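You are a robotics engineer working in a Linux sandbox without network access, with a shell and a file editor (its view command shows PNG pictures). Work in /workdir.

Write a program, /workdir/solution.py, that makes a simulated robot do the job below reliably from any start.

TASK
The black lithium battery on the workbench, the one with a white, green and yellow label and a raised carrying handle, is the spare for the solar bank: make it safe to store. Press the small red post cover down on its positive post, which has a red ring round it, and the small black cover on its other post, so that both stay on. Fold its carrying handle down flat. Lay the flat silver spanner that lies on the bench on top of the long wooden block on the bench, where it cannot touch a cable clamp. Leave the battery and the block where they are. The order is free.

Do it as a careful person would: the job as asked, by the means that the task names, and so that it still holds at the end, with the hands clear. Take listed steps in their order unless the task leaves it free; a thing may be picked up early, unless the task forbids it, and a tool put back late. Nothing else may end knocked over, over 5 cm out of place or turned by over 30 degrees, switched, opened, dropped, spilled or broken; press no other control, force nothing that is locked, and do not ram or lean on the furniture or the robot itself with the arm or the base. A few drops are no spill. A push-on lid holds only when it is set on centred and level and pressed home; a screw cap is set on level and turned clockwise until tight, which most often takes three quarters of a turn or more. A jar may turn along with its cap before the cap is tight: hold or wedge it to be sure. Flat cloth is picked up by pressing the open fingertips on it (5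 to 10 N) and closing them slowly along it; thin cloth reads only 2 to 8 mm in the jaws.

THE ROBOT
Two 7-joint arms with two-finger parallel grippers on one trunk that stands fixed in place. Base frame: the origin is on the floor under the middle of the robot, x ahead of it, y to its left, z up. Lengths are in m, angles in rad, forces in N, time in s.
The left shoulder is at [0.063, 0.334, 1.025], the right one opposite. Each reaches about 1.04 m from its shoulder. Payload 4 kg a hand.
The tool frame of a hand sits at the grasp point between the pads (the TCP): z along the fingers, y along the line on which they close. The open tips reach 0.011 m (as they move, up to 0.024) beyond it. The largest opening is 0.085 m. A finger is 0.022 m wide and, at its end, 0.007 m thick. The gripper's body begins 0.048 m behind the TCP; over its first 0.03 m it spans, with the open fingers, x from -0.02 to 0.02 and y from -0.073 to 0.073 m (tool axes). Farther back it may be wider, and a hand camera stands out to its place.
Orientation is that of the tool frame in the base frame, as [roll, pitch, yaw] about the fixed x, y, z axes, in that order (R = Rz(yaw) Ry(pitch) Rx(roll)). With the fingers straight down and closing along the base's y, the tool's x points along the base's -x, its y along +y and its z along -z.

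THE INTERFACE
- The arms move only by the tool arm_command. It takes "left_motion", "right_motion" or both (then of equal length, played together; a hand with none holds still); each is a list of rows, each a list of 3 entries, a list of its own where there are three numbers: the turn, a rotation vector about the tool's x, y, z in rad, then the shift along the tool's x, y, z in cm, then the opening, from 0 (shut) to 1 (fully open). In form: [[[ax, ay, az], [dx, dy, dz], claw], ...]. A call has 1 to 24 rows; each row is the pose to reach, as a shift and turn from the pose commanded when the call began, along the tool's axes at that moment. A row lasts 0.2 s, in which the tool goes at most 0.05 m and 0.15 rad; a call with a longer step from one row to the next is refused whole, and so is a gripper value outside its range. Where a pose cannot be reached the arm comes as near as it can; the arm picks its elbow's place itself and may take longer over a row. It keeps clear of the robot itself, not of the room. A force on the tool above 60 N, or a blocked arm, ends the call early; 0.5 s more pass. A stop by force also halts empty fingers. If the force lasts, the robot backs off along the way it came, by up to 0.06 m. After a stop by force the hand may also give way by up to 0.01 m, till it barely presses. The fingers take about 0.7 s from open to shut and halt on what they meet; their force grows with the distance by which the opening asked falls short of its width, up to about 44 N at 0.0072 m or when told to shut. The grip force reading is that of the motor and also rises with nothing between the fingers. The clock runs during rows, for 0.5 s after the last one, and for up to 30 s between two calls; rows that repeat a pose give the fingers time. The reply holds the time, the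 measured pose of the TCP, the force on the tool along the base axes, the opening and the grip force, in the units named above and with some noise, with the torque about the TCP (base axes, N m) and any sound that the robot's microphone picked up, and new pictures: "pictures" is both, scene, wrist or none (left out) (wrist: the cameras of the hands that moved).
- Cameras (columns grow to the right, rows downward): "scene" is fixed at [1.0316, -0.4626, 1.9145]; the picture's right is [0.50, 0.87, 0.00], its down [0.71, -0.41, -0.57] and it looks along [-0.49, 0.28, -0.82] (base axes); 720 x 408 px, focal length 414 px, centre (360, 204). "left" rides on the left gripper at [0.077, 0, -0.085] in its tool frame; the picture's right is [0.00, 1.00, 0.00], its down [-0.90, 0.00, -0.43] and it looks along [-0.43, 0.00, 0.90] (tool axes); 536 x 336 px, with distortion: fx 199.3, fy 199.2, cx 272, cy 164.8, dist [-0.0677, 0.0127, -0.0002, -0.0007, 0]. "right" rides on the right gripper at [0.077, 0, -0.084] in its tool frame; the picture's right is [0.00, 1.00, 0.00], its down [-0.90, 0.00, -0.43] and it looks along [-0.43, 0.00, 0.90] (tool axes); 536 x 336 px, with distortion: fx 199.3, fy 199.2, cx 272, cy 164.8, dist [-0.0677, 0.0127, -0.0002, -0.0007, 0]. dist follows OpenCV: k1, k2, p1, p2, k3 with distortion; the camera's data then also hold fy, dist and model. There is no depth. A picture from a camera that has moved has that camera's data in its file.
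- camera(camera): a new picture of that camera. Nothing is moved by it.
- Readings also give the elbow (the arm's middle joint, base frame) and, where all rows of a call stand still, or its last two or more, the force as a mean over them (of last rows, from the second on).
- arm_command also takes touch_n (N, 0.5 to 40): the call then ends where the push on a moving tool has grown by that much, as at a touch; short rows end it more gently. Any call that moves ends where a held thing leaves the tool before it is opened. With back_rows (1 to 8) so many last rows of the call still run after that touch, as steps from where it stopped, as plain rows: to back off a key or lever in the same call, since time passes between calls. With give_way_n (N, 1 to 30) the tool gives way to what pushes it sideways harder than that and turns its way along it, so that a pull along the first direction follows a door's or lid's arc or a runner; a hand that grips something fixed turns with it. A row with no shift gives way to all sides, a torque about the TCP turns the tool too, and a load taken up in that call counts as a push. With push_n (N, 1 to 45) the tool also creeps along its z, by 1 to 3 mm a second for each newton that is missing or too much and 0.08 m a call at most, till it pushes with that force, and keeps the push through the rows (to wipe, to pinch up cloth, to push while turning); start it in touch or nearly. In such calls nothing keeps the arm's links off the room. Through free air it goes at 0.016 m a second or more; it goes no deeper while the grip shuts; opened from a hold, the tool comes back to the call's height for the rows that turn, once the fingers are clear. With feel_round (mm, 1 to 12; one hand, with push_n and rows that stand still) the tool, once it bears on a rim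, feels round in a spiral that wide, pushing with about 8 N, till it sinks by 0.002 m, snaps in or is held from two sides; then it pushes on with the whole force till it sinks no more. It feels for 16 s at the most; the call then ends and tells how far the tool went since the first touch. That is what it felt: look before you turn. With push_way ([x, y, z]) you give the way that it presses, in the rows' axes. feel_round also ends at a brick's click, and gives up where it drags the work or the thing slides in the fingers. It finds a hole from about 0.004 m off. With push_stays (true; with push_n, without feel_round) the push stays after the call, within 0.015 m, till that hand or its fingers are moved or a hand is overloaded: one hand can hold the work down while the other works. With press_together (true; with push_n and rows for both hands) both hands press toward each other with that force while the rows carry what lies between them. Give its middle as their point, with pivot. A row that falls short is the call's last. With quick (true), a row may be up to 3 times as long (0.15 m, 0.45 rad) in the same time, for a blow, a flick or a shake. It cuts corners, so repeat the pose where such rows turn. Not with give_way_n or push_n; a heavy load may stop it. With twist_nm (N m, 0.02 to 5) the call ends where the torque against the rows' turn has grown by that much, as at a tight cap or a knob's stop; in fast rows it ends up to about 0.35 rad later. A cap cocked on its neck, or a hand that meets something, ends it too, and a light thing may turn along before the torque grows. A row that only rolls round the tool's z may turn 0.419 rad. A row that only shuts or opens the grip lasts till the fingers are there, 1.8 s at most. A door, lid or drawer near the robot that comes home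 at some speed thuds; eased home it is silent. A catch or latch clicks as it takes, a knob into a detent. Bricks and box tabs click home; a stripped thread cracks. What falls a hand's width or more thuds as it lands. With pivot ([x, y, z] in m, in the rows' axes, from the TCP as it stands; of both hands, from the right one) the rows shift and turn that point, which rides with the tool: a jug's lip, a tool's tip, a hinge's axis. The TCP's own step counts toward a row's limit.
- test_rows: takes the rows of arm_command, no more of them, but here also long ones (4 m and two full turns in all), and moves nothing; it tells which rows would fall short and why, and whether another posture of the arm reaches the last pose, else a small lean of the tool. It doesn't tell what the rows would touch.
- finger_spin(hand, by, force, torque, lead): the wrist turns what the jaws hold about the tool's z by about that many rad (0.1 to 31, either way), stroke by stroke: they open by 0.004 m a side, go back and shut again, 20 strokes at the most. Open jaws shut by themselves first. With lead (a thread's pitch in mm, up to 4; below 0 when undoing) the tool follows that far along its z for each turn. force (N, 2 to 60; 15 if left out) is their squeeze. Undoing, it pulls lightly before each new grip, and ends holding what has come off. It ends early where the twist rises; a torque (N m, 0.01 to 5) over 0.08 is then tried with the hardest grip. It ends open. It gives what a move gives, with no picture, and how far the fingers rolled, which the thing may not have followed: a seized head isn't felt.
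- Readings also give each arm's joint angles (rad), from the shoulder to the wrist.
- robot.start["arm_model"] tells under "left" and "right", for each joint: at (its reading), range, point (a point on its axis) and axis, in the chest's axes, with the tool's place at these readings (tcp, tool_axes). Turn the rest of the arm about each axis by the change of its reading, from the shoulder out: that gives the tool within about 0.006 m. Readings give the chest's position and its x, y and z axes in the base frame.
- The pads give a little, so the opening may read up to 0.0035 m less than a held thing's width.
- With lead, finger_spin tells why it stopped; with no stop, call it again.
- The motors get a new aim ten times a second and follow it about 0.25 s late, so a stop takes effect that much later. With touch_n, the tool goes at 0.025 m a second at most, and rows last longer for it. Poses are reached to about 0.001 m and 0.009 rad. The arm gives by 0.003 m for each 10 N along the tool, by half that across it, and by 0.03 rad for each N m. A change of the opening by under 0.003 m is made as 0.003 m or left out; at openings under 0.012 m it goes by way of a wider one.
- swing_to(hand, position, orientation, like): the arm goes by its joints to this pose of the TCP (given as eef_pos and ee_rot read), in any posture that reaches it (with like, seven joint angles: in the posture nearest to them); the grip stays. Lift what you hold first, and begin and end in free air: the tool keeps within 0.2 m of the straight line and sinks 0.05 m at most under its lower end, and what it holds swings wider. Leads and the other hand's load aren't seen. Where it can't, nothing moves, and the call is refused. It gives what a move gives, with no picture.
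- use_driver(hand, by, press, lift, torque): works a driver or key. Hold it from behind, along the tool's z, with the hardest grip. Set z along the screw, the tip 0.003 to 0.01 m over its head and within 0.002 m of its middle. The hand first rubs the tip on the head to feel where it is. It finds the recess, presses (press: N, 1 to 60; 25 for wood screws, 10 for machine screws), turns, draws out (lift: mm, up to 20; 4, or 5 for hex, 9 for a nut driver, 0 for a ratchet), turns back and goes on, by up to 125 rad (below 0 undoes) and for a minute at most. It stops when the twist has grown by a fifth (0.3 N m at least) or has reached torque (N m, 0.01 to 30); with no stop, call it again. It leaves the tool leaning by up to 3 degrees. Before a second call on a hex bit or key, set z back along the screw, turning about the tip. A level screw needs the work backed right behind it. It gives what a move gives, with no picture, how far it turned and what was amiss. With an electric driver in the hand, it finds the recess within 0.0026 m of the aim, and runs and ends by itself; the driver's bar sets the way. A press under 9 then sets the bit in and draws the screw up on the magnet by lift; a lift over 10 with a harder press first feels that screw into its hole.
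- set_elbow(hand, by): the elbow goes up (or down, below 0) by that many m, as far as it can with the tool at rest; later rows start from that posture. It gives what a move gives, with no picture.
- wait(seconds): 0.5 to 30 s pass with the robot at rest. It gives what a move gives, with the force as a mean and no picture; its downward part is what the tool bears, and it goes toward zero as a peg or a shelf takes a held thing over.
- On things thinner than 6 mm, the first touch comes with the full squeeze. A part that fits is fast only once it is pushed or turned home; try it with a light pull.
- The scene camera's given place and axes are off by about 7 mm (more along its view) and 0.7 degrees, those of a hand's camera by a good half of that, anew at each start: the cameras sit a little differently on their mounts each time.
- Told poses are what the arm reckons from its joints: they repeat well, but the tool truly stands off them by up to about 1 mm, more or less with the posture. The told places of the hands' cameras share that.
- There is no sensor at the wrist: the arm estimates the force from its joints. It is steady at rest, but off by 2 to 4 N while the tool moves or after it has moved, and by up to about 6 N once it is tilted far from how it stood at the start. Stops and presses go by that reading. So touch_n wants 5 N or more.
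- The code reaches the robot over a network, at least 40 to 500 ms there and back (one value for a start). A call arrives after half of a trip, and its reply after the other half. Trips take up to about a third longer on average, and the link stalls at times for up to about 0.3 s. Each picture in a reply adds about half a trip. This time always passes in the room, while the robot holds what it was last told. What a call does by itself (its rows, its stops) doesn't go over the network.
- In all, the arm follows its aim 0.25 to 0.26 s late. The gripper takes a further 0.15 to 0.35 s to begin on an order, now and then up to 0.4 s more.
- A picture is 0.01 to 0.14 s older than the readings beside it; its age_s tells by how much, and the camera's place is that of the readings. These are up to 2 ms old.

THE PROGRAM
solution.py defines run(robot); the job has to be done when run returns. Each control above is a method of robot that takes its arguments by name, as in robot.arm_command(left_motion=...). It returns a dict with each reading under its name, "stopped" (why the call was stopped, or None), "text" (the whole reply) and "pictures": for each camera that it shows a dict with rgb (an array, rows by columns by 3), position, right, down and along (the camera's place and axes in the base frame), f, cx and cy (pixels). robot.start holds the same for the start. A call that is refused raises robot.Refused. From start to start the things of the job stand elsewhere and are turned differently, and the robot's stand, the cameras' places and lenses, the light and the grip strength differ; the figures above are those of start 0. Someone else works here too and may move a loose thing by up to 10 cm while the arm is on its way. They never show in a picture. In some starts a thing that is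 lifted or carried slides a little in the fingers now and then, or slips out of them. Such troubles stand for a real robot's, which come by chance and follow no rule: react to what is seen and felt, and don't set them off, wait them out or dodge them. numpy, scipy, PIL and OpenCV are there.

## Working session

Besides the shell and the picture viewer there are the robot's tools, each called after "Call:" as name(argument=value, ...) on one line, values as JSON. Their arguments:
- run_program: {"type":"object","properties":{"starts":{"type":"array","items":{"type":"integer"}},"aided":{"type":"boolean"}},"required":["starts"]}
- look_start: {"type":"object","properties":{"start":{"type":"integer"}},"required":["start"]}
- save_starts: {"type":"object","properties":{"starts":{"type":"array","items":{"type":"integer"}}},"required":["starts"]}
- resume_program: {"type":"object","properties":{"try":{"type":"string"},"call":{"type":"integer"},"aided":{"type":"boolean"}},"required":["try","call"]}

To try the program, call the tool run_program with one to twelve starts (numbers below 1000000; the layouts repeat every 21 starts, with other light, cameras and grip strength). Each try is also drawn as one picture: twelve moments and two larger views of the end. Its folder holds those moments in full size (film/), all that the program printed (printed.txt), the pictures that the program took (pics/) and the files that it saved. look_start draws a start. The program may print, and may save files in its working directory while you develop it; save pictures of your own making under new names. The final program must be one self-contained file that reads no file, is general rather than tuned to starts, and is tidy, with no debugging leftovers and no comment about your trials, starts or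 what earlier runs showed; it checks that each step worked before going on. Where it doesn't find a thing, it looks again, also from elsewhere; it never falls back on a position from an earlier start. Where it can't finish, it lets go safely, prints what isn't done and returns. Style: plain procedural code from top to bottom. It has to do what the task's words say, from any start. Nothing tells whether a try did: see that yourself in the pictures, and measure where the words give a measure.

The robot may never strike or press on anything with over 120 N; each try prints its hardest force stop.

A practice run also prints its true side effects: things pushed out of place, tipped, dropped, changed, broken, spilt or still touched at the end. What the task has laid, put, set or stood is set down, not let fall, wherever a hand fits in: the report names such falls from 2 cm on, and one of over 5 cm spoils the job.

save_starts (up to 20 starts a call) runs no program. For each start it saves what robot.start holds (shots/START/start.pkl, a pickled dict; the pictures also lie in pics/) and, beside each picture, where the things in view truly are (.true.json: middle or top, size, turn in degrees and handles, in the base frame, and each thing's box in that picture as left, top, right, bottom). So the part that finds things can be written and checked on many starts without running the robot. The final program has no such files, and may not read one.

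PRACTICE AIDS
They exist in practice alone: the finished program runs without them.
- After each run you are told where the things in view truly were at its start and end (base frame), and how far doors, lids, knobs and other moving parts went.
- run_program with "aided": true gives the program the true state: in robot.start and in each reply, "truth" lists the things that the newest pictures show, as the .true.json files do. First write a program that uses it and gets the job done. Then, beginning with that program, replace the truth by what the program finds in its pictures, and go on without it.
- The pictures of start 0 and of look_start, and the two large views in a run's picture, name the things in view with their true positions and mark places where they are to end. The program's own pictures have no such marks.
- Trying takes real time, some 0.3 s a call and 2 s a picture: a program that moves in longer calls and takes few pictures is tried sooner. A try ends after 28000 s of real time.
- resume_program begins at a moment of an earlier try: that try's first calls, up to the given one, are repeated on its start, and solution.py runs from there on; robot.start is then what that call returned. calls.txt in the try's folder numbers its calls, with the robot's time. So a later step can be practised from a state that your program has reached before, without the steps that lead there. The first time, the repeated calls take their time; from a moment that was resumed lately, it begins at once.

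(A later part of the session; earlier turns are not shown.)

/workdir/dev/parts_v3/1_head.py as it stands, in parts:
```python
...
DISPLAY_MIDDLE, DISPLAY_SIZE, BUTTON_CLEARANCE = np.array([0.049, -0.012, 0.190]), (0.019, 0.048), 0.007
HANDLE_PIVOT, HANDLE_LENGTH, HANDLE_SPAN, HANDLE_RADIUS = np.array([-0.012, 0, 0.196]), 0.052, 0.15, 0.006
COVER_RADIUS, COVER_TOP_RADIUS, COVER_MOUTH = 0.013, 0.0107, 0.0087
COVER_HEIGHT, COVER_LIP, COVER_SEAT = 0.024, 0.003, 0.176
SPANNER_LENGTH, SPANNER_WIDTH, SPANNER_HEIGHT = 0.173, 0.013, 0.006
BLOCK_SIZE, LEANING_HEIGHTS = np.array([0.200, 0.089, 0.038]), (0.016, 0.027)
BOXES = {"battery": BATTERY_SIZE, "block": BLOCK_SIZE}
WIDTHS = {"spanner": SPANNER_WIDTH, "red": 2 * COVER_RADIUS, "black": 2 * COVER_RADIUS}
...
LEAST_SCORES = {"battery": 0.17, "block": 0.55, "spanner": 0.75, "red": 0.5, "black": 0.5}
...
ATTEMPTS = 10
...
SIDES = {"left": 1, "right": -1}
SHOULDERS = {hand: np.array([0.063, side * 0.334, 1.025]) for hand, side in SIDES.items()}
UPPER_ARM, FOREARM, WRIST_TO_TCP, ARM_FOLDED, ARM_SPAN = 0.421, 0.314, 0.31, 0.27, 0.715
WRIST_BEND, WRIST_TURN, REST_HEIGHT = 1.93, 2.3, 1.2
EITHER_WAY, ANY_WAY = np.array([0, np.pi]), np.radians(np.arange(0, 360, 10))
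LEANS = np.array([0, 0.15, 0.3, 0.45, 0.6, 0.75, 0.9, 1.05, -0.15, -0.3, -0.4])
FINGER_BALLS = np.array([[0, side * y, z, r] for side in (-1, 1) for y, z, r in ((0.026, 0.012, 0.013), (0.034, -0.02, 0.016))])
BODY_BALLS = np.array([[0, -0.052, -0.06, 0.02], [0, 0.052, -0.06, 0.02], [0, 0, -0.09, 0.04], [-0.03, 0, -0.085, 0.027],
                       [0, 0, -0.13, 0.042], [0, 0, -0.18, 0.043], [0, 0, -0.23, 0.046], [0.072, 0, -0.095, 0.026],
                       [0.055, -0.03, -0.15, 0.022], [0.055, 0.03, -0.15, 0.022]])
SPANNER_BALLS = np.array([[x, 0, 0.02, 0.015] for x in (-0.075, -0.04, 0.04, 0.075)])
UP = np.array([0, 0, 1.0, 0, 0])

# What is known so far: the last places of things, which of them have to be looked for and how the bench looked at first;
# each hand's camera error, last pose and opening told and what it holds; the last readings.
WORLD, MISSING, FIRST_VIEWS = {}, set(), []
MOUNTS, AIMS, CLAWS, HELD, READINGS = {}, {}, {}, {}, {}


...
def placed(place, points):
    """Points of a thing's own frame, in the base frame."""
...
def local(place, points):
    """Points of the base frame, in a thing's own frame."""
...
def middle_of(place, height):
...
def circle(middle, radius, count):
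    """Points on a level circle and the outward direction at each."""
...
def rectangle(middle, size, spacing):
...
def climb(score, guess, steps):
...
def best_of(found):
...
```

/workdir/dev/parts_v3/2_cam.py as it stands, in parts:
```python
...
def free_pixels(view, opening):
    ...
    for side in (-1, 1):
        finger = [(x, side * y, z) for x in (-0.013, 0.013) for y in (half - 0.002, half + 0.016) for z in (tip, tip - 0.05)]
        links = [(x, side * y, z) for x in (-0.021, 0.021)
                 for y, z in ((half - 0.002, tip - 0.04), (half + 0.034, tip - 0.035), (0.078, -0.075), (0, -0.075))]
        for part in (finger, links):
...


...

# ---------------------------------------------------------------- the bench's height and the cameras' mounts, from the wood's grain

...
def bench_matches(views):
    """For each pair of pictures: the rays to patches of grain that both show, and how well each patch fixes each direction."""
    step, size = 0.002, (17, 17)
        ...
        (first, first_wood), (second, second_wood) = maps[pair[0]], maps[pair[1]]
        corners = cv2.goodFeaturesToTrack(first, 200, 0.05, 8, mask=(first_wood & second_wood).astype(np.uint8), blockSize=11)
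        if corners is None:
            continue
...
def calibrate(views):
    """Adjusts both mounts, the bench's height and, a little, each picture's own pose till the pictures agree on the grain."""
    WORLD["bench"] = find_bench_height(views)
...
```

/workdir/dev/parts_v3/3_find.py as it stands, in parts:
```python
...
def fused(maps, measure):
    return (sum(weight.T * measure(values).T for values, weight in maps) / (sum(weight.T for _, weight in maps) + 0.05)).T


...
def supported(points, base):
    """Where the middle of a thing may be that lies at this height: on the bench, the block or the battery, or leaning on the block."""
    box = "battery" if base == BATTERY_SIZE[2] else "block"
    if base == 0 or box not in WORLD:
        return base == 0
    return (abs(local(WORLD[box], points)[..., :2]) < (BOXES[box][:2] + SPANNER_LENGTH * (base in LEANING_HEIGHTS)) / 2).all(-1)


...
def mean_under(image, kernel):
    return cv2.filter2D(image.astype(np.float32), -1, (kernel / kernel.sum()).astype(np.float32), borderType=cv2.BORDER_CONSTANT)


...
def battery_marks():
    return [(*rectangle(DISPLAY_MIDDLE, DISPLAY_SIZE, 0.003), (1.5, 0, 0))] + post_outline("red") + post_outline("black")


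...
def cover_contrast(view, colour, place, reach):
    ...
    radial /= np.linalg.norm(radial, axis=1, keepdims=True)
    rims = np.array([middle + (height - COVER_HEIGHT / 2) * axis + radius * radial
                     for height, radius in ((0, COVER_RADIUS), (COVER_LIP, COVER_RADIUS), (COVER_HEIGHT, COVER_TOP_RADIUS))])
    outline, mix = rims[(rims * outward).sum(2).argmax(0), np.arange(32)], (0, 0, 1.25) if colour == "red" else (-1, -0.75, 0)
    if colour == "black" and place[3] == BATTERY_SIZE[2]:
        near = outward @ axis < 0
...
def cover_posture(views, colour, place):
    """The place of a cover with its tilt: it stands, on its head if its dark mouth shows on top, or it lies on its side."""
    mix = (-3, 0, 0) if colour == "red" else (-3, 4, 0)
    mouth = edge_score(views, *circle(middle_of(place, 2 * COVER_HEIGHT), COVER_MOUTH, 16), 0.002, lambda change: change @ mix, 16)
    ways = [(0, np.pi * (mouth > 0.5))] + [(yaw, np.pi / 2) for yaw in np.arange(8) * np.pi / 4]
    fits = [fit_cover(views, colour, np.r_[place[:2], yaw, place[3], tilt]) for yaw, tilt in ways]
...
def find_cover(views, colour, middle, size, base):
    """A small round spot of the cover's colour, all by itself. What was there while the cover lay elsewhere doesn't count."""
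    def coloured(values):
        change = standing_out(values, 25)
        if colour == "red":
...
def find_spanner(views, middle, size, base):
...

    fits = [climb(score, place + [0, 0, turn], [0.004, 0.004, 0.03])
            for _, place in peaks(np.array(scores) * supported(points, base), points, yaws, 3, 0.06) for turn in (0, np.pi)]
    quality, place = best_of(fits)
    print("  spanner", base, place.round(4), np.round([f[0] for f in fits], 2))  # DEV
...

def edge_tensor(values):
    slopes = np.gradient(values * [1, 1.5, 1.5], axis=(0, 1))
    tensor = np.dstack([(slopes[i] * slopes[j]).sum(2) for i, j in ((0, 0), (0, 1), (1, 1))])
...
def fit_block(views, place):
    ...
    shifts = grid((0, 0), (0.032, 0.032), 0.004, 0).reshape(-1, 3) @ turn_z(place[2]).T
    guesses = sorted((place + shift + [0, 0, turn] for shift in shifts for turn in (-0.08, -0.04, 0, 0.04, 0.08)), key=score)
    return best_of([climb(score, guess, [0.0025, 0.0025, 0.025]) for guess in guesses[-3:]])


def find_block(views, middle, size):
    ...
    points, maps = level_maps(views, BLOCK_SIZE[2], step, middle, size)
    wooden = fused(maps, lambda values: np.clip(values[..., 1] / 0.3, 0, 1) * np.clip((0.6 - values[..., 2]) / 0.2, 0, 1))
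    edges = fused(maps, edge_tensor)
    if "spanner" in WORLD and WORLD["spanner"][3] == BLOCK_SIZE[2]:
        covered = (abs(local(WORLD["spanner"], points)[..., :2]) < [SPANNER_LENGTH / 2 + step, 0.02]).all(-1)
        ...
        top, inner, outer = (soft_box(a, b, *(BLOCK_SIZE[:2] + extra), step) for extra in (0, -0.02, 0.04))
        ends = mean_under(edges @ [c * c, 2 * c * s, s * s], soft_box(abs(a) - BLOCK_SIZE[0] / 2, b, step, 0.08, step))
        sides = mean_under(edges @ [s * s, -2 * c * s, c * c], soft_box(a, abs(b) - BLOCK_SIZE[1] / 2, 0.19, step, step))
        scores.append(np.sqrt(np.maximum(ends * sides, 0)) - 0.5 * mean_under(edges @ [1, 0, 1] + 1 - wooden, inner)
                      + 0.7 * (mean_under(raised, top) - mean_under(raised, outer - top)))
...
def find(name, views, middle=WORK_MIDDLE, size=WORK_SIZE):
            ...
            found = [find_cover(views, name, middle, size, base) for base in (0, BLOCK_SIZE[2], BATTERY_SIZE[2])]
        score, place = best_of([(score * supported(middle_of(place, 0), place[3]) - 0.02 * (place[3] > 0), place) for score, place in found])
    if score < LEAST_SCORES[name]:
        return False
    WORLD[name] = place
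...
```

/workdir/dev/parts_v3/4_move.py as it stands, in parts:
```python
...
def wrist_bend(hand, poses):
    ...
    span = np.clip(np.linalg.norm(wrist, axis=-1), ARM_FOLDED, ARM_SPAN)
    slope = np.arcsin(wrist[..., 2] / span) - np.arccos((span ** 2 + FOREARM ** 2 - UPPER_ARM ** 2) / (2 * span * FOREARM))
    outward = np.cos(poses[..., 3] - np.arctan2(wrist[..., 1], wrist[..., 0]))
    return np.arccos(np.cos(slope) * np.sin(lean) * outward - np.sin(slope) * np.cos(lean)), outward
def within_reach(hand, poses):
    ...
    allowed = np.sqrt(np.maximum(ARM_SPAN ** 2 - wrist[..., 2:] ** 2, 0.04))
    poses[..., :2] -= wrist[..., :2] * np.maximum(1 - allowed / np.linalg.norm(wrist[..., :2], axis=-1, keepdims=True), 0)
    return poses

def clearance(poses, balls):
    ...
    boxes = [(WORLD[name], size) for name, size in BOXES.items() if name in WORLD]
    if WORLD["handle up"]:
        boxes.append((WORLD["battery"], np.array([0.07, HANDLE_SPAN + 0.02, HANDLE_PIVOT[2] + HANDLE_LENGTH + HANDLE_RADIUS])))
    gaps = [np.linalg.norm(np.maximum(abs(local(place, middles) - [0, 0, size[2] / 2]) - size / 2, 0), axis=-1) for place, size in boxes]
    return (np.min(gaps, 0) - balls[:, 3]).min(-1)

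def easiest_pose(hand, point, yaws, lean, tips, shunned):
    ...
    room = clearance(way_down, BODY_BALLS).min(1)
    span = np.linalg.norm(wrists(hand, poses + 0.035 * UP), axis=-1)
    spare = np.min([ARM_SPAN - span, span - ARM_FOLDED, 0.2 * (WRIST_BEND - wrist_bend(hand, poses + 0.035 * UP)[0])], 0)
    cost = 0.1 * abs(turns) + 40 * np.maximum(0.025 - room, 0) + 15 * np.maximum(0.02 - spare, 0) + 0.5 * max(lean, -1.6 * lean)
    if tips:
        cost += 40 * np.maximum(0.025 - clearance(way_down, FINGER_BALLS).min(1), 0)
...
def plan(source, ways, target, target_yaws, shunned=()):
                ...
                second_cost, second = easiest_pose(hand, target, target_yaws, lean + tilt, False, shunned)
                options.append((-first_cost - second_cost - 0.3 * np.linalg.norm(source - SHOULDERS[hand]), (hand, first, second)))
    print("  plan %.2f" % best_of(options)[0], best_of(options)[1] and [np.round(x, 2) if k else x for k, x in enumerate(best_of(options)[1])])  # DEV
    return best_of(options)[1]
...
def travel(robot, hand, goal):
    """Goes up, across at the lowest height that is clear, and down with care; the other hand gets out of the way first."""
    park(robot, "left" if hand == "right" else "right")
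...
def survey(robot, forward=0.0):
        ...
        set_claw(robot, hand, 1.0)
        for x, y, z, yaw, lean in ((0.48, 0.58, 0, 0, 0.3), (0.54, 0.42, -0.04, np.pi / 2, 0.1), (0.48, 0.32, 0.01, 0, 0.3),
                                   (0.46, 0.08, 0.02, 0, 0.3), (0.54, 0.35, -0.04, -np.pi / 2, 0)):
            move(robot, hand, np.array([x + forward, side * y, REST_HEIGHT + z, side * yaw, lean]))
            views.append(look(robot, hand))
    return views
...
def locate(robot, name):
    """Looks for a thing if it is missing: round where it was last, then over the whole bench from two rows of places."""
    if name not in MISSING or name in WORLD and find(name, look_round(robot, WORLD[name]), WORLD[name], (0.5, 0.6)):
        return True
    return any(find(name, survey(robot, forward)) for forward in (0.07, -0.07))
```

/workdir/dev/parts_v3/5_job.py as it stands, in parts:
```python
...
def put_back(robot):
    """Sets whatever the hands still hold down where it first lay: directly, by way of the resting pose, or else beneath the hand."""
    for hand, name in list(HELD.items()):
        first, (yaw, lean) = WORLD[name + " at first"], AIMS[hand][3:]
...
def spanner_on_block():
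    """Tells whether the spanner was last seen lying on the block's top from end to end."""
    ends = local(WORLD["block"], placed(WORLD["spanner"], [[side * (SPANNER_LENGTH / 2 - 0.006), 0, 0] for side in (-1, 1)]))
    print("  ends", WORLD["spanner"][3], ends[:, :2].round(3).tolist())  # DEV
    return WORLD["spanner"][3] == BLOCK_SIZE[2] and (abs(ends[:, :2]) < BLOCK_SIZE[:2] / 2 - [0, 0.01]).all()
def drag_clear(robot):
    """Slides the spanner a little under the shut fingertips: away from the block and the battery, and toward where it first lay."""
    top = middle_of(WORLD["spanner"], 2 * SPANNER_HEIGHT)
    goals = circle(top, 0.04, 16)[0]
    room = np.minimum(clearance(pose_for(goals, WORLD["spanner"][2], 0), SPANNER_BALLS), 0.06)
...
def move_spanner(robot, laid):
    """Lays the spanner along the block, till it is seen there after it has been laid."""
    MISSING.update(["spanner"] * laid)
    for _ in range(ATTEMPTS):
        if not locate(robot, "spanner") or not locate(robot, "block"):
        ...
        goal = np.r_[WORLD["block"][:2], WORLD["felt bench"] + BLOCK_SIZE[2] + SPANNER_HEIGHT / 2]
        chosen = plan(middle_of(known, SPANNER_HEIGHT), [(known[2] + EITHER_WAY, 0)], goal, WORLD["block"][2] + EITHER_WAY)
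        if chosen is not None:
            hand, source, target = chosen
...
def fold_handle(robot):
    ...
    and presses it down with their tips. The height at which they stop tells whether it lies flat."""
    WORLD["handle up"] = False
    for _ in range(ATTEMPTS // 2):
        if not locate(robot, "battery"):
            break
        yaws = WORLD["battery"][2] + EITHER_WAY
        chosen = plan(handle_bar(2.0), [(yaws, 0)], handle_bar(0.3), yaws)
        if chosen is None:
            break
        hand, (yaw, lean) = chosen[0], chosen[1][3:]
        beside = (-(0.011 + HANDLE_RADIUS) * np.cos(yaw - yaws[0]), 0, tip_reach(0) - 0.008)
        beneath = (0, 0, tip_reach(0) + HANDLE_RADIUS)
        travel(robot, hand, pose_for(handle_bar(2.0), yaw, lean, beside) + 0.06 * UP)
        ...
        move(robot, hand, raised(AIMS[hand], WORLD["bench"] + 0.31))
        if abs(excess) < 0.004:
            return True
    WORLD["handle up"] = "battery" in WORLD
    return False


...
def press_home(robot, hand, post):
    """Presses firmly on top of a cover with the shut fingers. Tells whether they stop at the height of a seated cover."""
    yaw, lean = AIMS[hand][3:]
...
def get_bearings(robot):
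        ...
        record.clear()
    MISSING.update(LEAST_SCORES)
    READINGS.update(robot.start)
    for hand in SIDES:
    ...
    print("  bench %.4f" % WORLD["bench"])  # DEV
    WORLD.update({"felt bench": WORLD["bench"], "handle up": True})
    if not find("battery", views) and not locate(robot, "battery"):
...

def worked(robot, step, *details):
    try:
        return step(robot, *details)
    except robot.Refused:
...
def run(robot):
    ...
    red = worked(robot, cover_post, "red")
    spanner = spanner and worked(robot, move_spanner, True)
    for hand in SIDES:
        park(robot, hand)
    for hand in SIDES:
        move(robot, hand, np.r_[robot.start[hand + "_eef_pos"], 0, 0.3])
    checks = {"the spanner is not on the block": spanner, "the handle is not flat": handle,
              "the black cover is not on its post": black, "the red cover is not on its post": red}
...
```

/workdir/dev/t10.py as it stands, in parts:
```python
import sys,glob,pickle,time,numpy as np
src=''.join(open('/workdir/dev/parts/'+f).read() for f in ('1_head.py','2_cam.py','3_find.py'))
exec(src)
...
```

```bash
cd /workdir/dev && python3 - <<'EOF'
from sub import sub
H,C,F,M,J='1_head.py','2_cam.py','3_find.py','4_move.py','5_job.py'
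sub(H,'''FINGER_BALLS = np.array([[0, side * y, z, r] for side in (-1, 1) for y, z, r in ((0.026, 0.012, 0.013), (0.034, -0.02, 0.016))])
BODY_BALLS = np.array([[0, -0.052, -0.06, 0.02], [0, 0.052, -0.06, 0.02], [0, 0, -0.09, 0.04], [-0.03, 0, -0.085, 0.027],
                       [0, 0, -0.13, 0.042], [0, 0, -0.18, 0.043], [0, 0, -0.23, 0.046], [0.072, 0, -0.095, 0.026],
                       [0.055, -0.03, -0.15, 0.022], [0.055, 0.03, -0.15, 0.022]])
''','''FINGER_BALLS = np.array([[0, -0.026, 0.012, 0.013], [0, -0.034, -0.02, 0.016],
                         [0, 0.026, 0.012, 0.013], [0, 0.034, -0.02, 0.016]])
BODY_BALLS = np.array([[0, -0.052, -0.06, 0.02], [0, 0.052, -0.06, 0.02], [-0.03, 0, -0.085, 0.027],
                       [0, 0, -0.09, 0.04], [0, 0, -0.13, 0.042], [0, 0, -0.18, 0.043], [0, 0, -0.23, 0.046],
                       [0.072, 0, -0.095, 0.026], [0.055, -0.03, -0.15, 0.022], [0.055, 0.03, -0.15, 0.022]])
''')
sub(H,'''# What is known so far: the last places of things, which of them have to be looked for and how the bench looked at first;
# each hand's camera error, last pose and opening told and what it holds; the last readings.
WORLD, MISSING, FIRST_VIEWS = {}, set(), []
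MOUNTS, AIMS, CLAWS, HELD, READINGS = {}, {}, {}, {}, {}
''','''# What is known so far.
WORLD = {}          # the bench's height, and the first and last places of things
MISSING = set()     # the things that have to be looked for
FIRST_VIEWS = []    # how the bench looked before anything was touched
MOUNTS = {}         # by hand: its camera's error
AIMS = {}           # by hand: the pose that it was last told
CLAWS = {}          # by hand: the opening that it was last told
HELD = {}           # by hand: what it holds
READINGS = {}       # the robot's last reply
''')
sub(C,'''        finger = [(x, side * y, z) for x in (-0.013, 0.013) for y in (half - 0.002, half + 0.016) for z in (tip, tip - 0.05)]
''','''        finger = [(x, side * y, z) for x in (-0.013, 0.013)
                  for y in (half - 0.002, half + 0.016) for z in (tip, tip - 0.05)]
''')
sub(C,"the bench's height and the cameras' mounts, from the wood's grain","calibration by the wood's grain")
sub(C,'''"""For each pair of pictures: the rays to patches of grain that both show, and how well each patch fixes each direction."""''',
 '''"""For each pair of pictures: the rays to patches of grain that both show, and each patch's weight by direction."""''')
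sub(C,'''        corners = cv2.goodFeaturesToTrack(first, 200, 0.05, 8, mask=(first_wood & second_wood).astype(np.uint8), blockSize=11)
''','''        shared = (first_wood & second_wood).astype(np.uint8)
        corners = cv2.goodFeaturesToTrack(first, 200, 0.05, 8, mask=shared, blockSize=11)
''')
sub(C,'''"""Adjusts both mounts, the bench's height and, a little, each picture's own pose till the pictures agree on the grain."""''',
 '''"""Adjusts both mounts, the bench's height and, a little, each picture's own pose till the pictures agree."""''')
sub(F,'''    return (sum(weight.T * measure(values).T for values, weight in maps) / (sum(weight.T for _, weight in maps) + 0.05)).T
''','''    total = sum(weight.T * measure(values).T for values, weight in maps)
    return (total / (sum(weight.T for _, weight in maps) + 0.05)).T
''')
sub(F,'''    """Where the middle of a thing may be that lies at this height: on the bench, the block or the battery, or leaning on the block."""
''','''    """Where the middle of a thing may be that lies at this height:
    on the bench, on the block or the battery, or leaning on the block."""
''')
sub(F,'''    return (abs(local(WORLD[box], points)[..., :2]) < (BOXES[box][:2] + SPANNER_LENGTH * (base in LEANING_HEIGHTS)) / 2).all(-1)
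''','''    size = BOXES[box][:2] + SPANNER_LENGTH * (base in LEANING_HEIGHTS)
    return (abs(local(WORLD[box], points)[..., :2]) < size / 2).all(-1)
''')
sub(F,'''    return cv2.filter2D(image.astype(np.float32), -1, (kernel / kernel.sum()).astype(np.float32), borderType=cv2.BORDER_CONSTANT)
''','''    weights = (kernel / kernel.sum()).astype(np.float32)
    return cv2.filter2D(image.astype(np.float32), -1, weights, borderType=cv2.BORDER_CONSTANT)
''')
sub(F,'''    return [(*rectangle(DISPLAY_MIDDLE, DISPLAY_SIZE, 0.003), (1.5, 0, 0))] + post_outline("red") + post_outline("black")
''','''    display = (*rectangle(DISPLAY_MIDDLE, DISPLAY_SIZE, 0.003), (1.5, 0, 0))
    return [display] + post_outline("red") + post_outline("black")
''')
sub(F,'''    rims = np.array([middle + (height - COVER_HEIGHT / 2) * axis + radius * radial
                     for height, radius in ((0, COVER_RADIUS), (COVER_LIP, COVER_RADIUS), (COVER_HEIGHT, COVER_TOP_RADIUS))])
    outline, mix = rims[(rims * outward).sum(2).argmax(0), np.arange(32)], (0, 0, 1.25) if colour == "red" else (-1, -0.75, 0)
''','''    profile = (0, COVER_RADIUS), (COVER_LIP, COVER_RADIUS), (COVER_HEIGHT, COVER_TOP_RADIUS)
    rims = np.array([middle + (height - COVER_HEIGHT / 2) * axis + radius * radial for height, radius in profile])
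    outline = rims[(rims * outward).sum(2).argmax(0), np.arange(32)]
    mix = (0, 0, 1.25) if colour == "red" else (-1, -0.75, 0)
''')
sub(F,'''"""The place of a cover with its tilt: it stands, on its head if its dark mouth shows on top, or it lies on its side."""''',
 '''"""The place of a cover with its tilt: upright, on its head if its dark mouth shows on top, or on its side."""''')
sub(F,'''    mouth = edge_score(views, *circle(middle_of(place, 2 * COVER_HEIGHT), COVER_MOUTH, 16), 0.002, lambda change: change @ mix, 16)
''','''    points, outward = circle(middle_of(place, 2 * COVER_HEIGHT), COVER_MOUTH, 16)
    mouth = edge_score(views, points, outward, 0.002, lambda change: change @ mix, 16)
''')
sub(F,'''    """A small round spot of the cover's colour, all by itself. What was there while the cover lay elsewhere doesn't count."""
''','''    """A small round spot of the cover's colour, all by itself.
    What was there already while the cover lay elsewhere doesn't count."""
''')
sub(F,'''    fits = [climb(score, place + [0, 0, turn], [0.004, 0.004, 0.03])
            for _, place in peaks(np.array(scores) * supported(points, base), points, yaws, 3, 0.06) for turn in (0, np.pi)]
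''','''    guesses = peaks(np.array(scores) * supported(points, base), points, yaws, 3, 0.06)
    fits = [climb(score, place + [0, 0, turn], [0.004, 0.004, 0.03]) for _, place in guesses for turn in EITHER_WAY]
''')
sub(F,'''    guesses = sorted((place + shift + [0, 0, turn] for shift in shifts for turn in (-0.08, -0.04, 0, 0.04, 0.08)), key=score)
    return best_of([climb(score, guess, [0.0025, 0.0025, 0.025]) for guess in guesses[-3:]])
''','''    guesses = [place + offset + [0, 0, turn] for offset in shifts for turn in (-0.08, -0.04, 0, 0.04, 0.08)]
    return best_of([climb(score, guess, [0.0025, 0.0025, 0.025]) for guess in sorted(guesses, key=score)[-3:]])
''')
sub(F,'''    wooden = fused(maps, lambda values: np.clip(values[..., 1] / 0.3, 0, 1) * np.clip((0.6 - values[..., 2]) / 0.2, 0, 1))
    edges = fused(maps, edge_tensor)
''','''    wooden, edges = fused(maps, wood_colour), fused(maps, edge_tensor)
''')
sub(F,'''def edge_tensor(values):
''','''def wood_colour(values):
    return np.clip(values[..., 1] / 0.3, 0, 1) * np.clip((0.6 - values[..., 2]) / 0.2, 0, 1)


def edge_tensor(values):
''')
sub(F,'''        ends = mean_under(edges @ [c * c, 2 * c * s, s * s], soft_box(abs(a) - BLOCK_SIZE[0] / 2, b, step, 0.08, step))
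        sides = mean_under(edges @ [s * s, -2 * c * s, c * c], soft_box(a, abs(b) - BLOCK_SIZE[1] / 2, 0.19, step, step))
''','''        along, across = edges @ [c * c, 2 * c * s, s * s], edges @ [s * s, -2 * c * s, c * c]
        ends = mean_under(along, soft_box(abs(a) - BLOCK_SIZE[0] / 2, b, step, 0.08, step))
        sides = mean_under(across, soft_box(a, abs(b) - BLOCK_SIZE[1] / 2, 0.19, step, step))
''')
sub(F,'''        score, place = best_of([(score * supported(middle_of(place, 0), place[3]) - 0.02 * (place[3] > 0), place) for score, place in found])
''','''        score, place = best_of([(score * supported(middle_of(place, 0), place[3]) - 0.02 * (place[3] > 0), place)
                                for score, place in found])
''')
sub(M,'''    slope = np.arcsin(wrist[..., 2] / span) - np.arccos((span ** 2 + FOREARM ** 2 - UPPER_ARM ** 2) / (2 * span * FOREARM))
''','''    droop = np.arccos((span ** 2 + FOREARM ** 2 - UPPER_ARM ** 2) / (2 * span * FOREARM))
    slope = np.arcsin(wrist[..., 2] / span) - droop
''')
sub(M,'''    poses[..., :2] -= wrist[..., :2] * np.maximum(1 - allowed / np.linalg.norm(wrist[..., :2], axis=-1, keepdims=True), 0)
''','''    asked = np.linalg.norm(wrist[..., :2], axis=-1, keepdims=True)
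    poses[..., :2] -= wrist[..., :2] * np.maximum(1 - allowed / asked, 0)
''')
sub(M,'''        boxes.append((WORLD["battery"], np.array([0.07, HANDLE_SPAN + 0.02, HANDLE_PIVOT[2] + HANDLE_LENGTH + HANDLE_RADIUS])))
    gaps = [np.linalg.norm(np.maximum(abs(local(place, middles) - [0, 0, size[2] / 2]) - size / 2, 0), axis=-1) for place, size in boxes]
''','''        top = HANDLE_PIVOT[2] + HANDLE_LENGTH + HANDLE_RADIUS
        boxes.append((WORLD["battery"], np.array([0.07, HANDLE_SPAN + 0.02, top])))
    gaps = [np.linalg.norm(np.maximum(abs(local(place, middles) - [0, 0, size[2] / 2]) - size / 2, 0), axis=-1)
            for place, size in boxes]
''')
sub(M,'''    span = np.linalg.norm(wrists(hand, poses + 0.035 * UP), axis=-1)
    spare = np.min([ARM_SPAN - span, span - ARM_FOLDED, 0.2 * (WRIST_BEND - wrist_bend(hand, poses + 0.035 * UP)[0])], 0)
    cost = 0.1 * abs(turns) + 40 * np.maximum(0.025 - room, 0) + 15 * np.maximum(0.02 - spare, 0) + 0.5 * max(lean, -1.6 * lean)
''','''    span, bend = np.linalg.norm(wrists(hand, poses + 0.035 * UP), axis=-1), wrist_bend(hand, poses + 0.035 * UP)[0]
    spare = np.min([ARM_SPAN - span, span - ARM_FOLDED, 0.2 * (WRIST_BEND - bend)], 0)
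    cost = 0.1 * abs(turns) + 0.5 * max(lean, -1.6 * lean)
    cost += 40 * np.maximum(0.025 - room, 0) + 15 * np.maximum(0.02 - spare, 0)
''')
sub(M,'''                options.append((-first_cost - second_cost - 0.3 * np.linalg.norm(source - SHOULDERS[hand]), (hand, first, second)))
''','''                cost = first_cost + second_cost + 0.3 * np.linalg.norm(source - SHOULDERS[hand])
                options.append((-cost, (hand, first, second)))
''')
sub(M,'''"""Goes up, across at the lowest height that is clear, and down with care; the other hand gets out of the way first."""''',
 '''"""Parks the other hand, then goes up, across at the lowest height that is clear, and down with care."""''')
sub(M,'''        for x, y, z, yaw, lean in ((0.48, 0.58, 0, 0, 0.3), (0.54, 0.42, -0.04, np.pi / 2, 0.1), (0.48, 0.32, 0.01, 0, 0.3),
                                   (0.46, 0.08, 0.02, 0, 0.3), (0.54, 0.35, -0.04, -np.pi / 2, 0)):
''','''        for x, y, z, yaw, lean in ((0.48, 0.58, 0, 0, 0.3), (0.54, 0.42, -0.04, np.pi / 2, 0.1),
                                   (0.48, 0.32, 0.01, 0, 0.3), (0.46, 0.08, 0.02, 0, 0.3),
                                   (0.54, 0.35, -0.04, -np.pi / 2, 0)):
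''')
sub(M,'''"""Looks for a thing if it is missing: round where it was last, then over the whole bench from two rows of places."""''',
 '''"""Looks for a thing if it is missing: round where it was last, then twice over the whole bench from new places."""''')
sub(M,'''    if name not in MISSING or name in WORLD and find(name, look_round(robot, WORLD[name]), WORLD[name], (0.5, 0.6)):
        return True
''','''    if name not in MISSING:
        return True
    if name in WORLD and find(name, look_round(robot, WORLD[name]), WORLD[name], (0.5, 0.6)):
        return True
''')
sub(J,'''    """Sets whatever the hands still hold down where it first lay: directly, by way of the resting pose, or else beneath the hand."""
''','''    """Sets whatever the hands still hold down where it first lay, directly or by way of the resting pose,
    or else beneath the hand."""
''')
sub(J,'''    ends = local(WORLD["block"], placed(WORLD["spanner"], [[side * (SPANNER_LENGTH / 2 - 0.006), 0, 0] for side in (-1, 1)]))
''','''    reach = SPANNER_LENGTH / 2 - 0.006
    ends = local(WORLD["block"], placed(WORLD["spanner"], [[-reach, 0, 0], [reach, 0, 0]]))
''')
sub(J,'''    """Slides the spanner a little under the shut fingertips: away from the block and the battery, and toward where it first lay."""
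''','''    """Slides the spanner a little under the shut fingertips:
    away from the block and the battery, and toward where it first lay."""
''')
sub(J,'''        chosen = plan(middle_of(known, SPANNER_HEIGHT), [(known[2] + EITHER_WAY, 0)], goal, WORLD["block"][2] + EITHER_WAY)
''','''        ways = [(known[2] + EITHER_WAY, 0)]
        chosen = plan(middle_of(known, SPANNER_HEIGHT), ways, goal, WORLD["block"][2] + EITHER_WAY)
''')
sub(J,'''"""Presses firmly on top of a cover with the shut fingers. Tells whether they stop at the height of a seated cover."""''',
 '''"""Presses firmly on a cover with the shut fingers. Tells whether they stop at the height of a seated cover."""''')
sub(J,'''    WORLD["handle up"] = False
    for _ in range(ATTEMPTS // 2):
        if not locate(robot, "battery"):
            break
        yaws = WORLD["battery"][2] + EITHER_WAY
        chosen = plan(handle_bar(2.0), [(yaws, 0)], handle_bar(0.3), yaws)
        if chosen is None:
            break
''','''    for _ in range(ATTEMPTS // 2):
        if not locate(robot, "battery"):
            return False
        yaws = WORLD["battery"][2] + EITHER_WAY
        WORLD["avoid handle"] = False
        chosen = plan(handle_bar(2.0), [(yaws, 0)], handle_bar(0.3), yaws)
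        WORLD["avoid handle"] = True
        if chosen is None:
            return False
''')
sub(J,'''        if abs(excess) < 0.004:
            return True
    WORLD["handle up"] = "battery" in WORLD
    return False
''','''        if abs(excess) < 0.004:
            WORLD["avoid handle"] = False
            return True
    return False
''')
sub(J,'"handle up": True','"avoid handle": True')
sub(M,'WORLD["handle up"]','WORLD["avoid handle"]')
sub(J,'''def worked(robot, step, *details):
    try:
''','''def clear_hands(robot):
    for hand in SIDES:
        park(robot, hand)
    for hand in SIDES:
        move(robot, hand, np.r_[robot.start[hand + "_eef_pos"], 0, 0.3])


def worked(robot, step, *details):
    """Runs a step and tells how it went. A refused call ends the step, with the hands emptied."""
    try:
''')
sub(J,'''    spanner = spanner and worked(robot, move_spanner, True)
    for hand in SIDES:
        park(robot, hand)
    for hand in SIDES:
        move(robot, hand, np.r_[robot.start[hand + "_eef_pos"], 0, 0.3])
''','''    spanner = spanner and worked(robot, move_spanner, True)
    worked(robot, clear_hands)
''')
sub(J,'''    """Lays the spanner along the block, till it is seen there after it has been laid."""''',
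'''    """Lays the spanner along the block, till it is seen there after it has been laid.
    If it has been laid already, it is looked at again first."""''')
sub(J,'''    MISSING.update(["spanner"] * laid)
''','''    if laid:
        MISSING.add("spanner")
''')
sub(J,'''    MISSING.update(LEAST_SCORES)
''','''    MISSING.update(BOXES, WIDTHS)
''')
EOF
sed -i 's/handle up/avoid handle/g' t33.py env.py t10.py t32.py 2>/dev/null
cd .. && python3 dev/build.py final && awk 'length>120{print FNR": "length}' solution.py; grep -n "DEV\|print" solution.py; cat dev/t33.py | head -30
```

```text
1232 lines
1221:        print("Not done: the battery was not found, so nothing was touched.")
1232:    print("Not done: " + "; ".join(undone) + "." if undone else "Done.")
exec(open("/workdir/dev/env.py").read())
import os
P=print; buf=[]
def print(*a): buf.append(' '.join(map(str,a)))
for d in sorted(glob.glob('/workdir/runs/015_*')+glob.glob('/workdir/runs/016_*')):
    L=loadlog(os.path.basename(d))['log']; restore(L[28]); out=[]; t0=time.time()
    goal = np.r_[WORLD["block"][:2], WORLD["felt bench"] + BLOCK_SIZE[2] + SPANNER_HEIGHT / 2]; k=WORLD['spanner']
    C=[plan(middle_of(k, SPANNER_HEIGHT), [(k[2] + EITHER_WAY, 0)], goal, WORLD["block"][2] + EITHER_WAY)]
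    WORLD['avoid handle']=False; yaws = WORLD["battery"][2] + EITHER_WAY
    C.append(plan(handle_bar(2.0), [(yaws, 0)], handle_bar(0.3), yaws))
    for c in ('black','red'): C.append(plan(middle_of(WORLD[c], COVER_HEIGHT), [(ANY_WAY,0)], placed(WORLD["battery"], POST_TOPS[c]), ANY_WAY))
    P(d[-2:],' | '.join('%s %s y%.1f>%.1f l%.2f'%(b.split()[1],c[0][0],c[1][3],c[2][3],c[1][4]) if c else 'NONE' for b,c in zip(buf[-4:],C)),'%.1fs'%(time.time()-t0))
```

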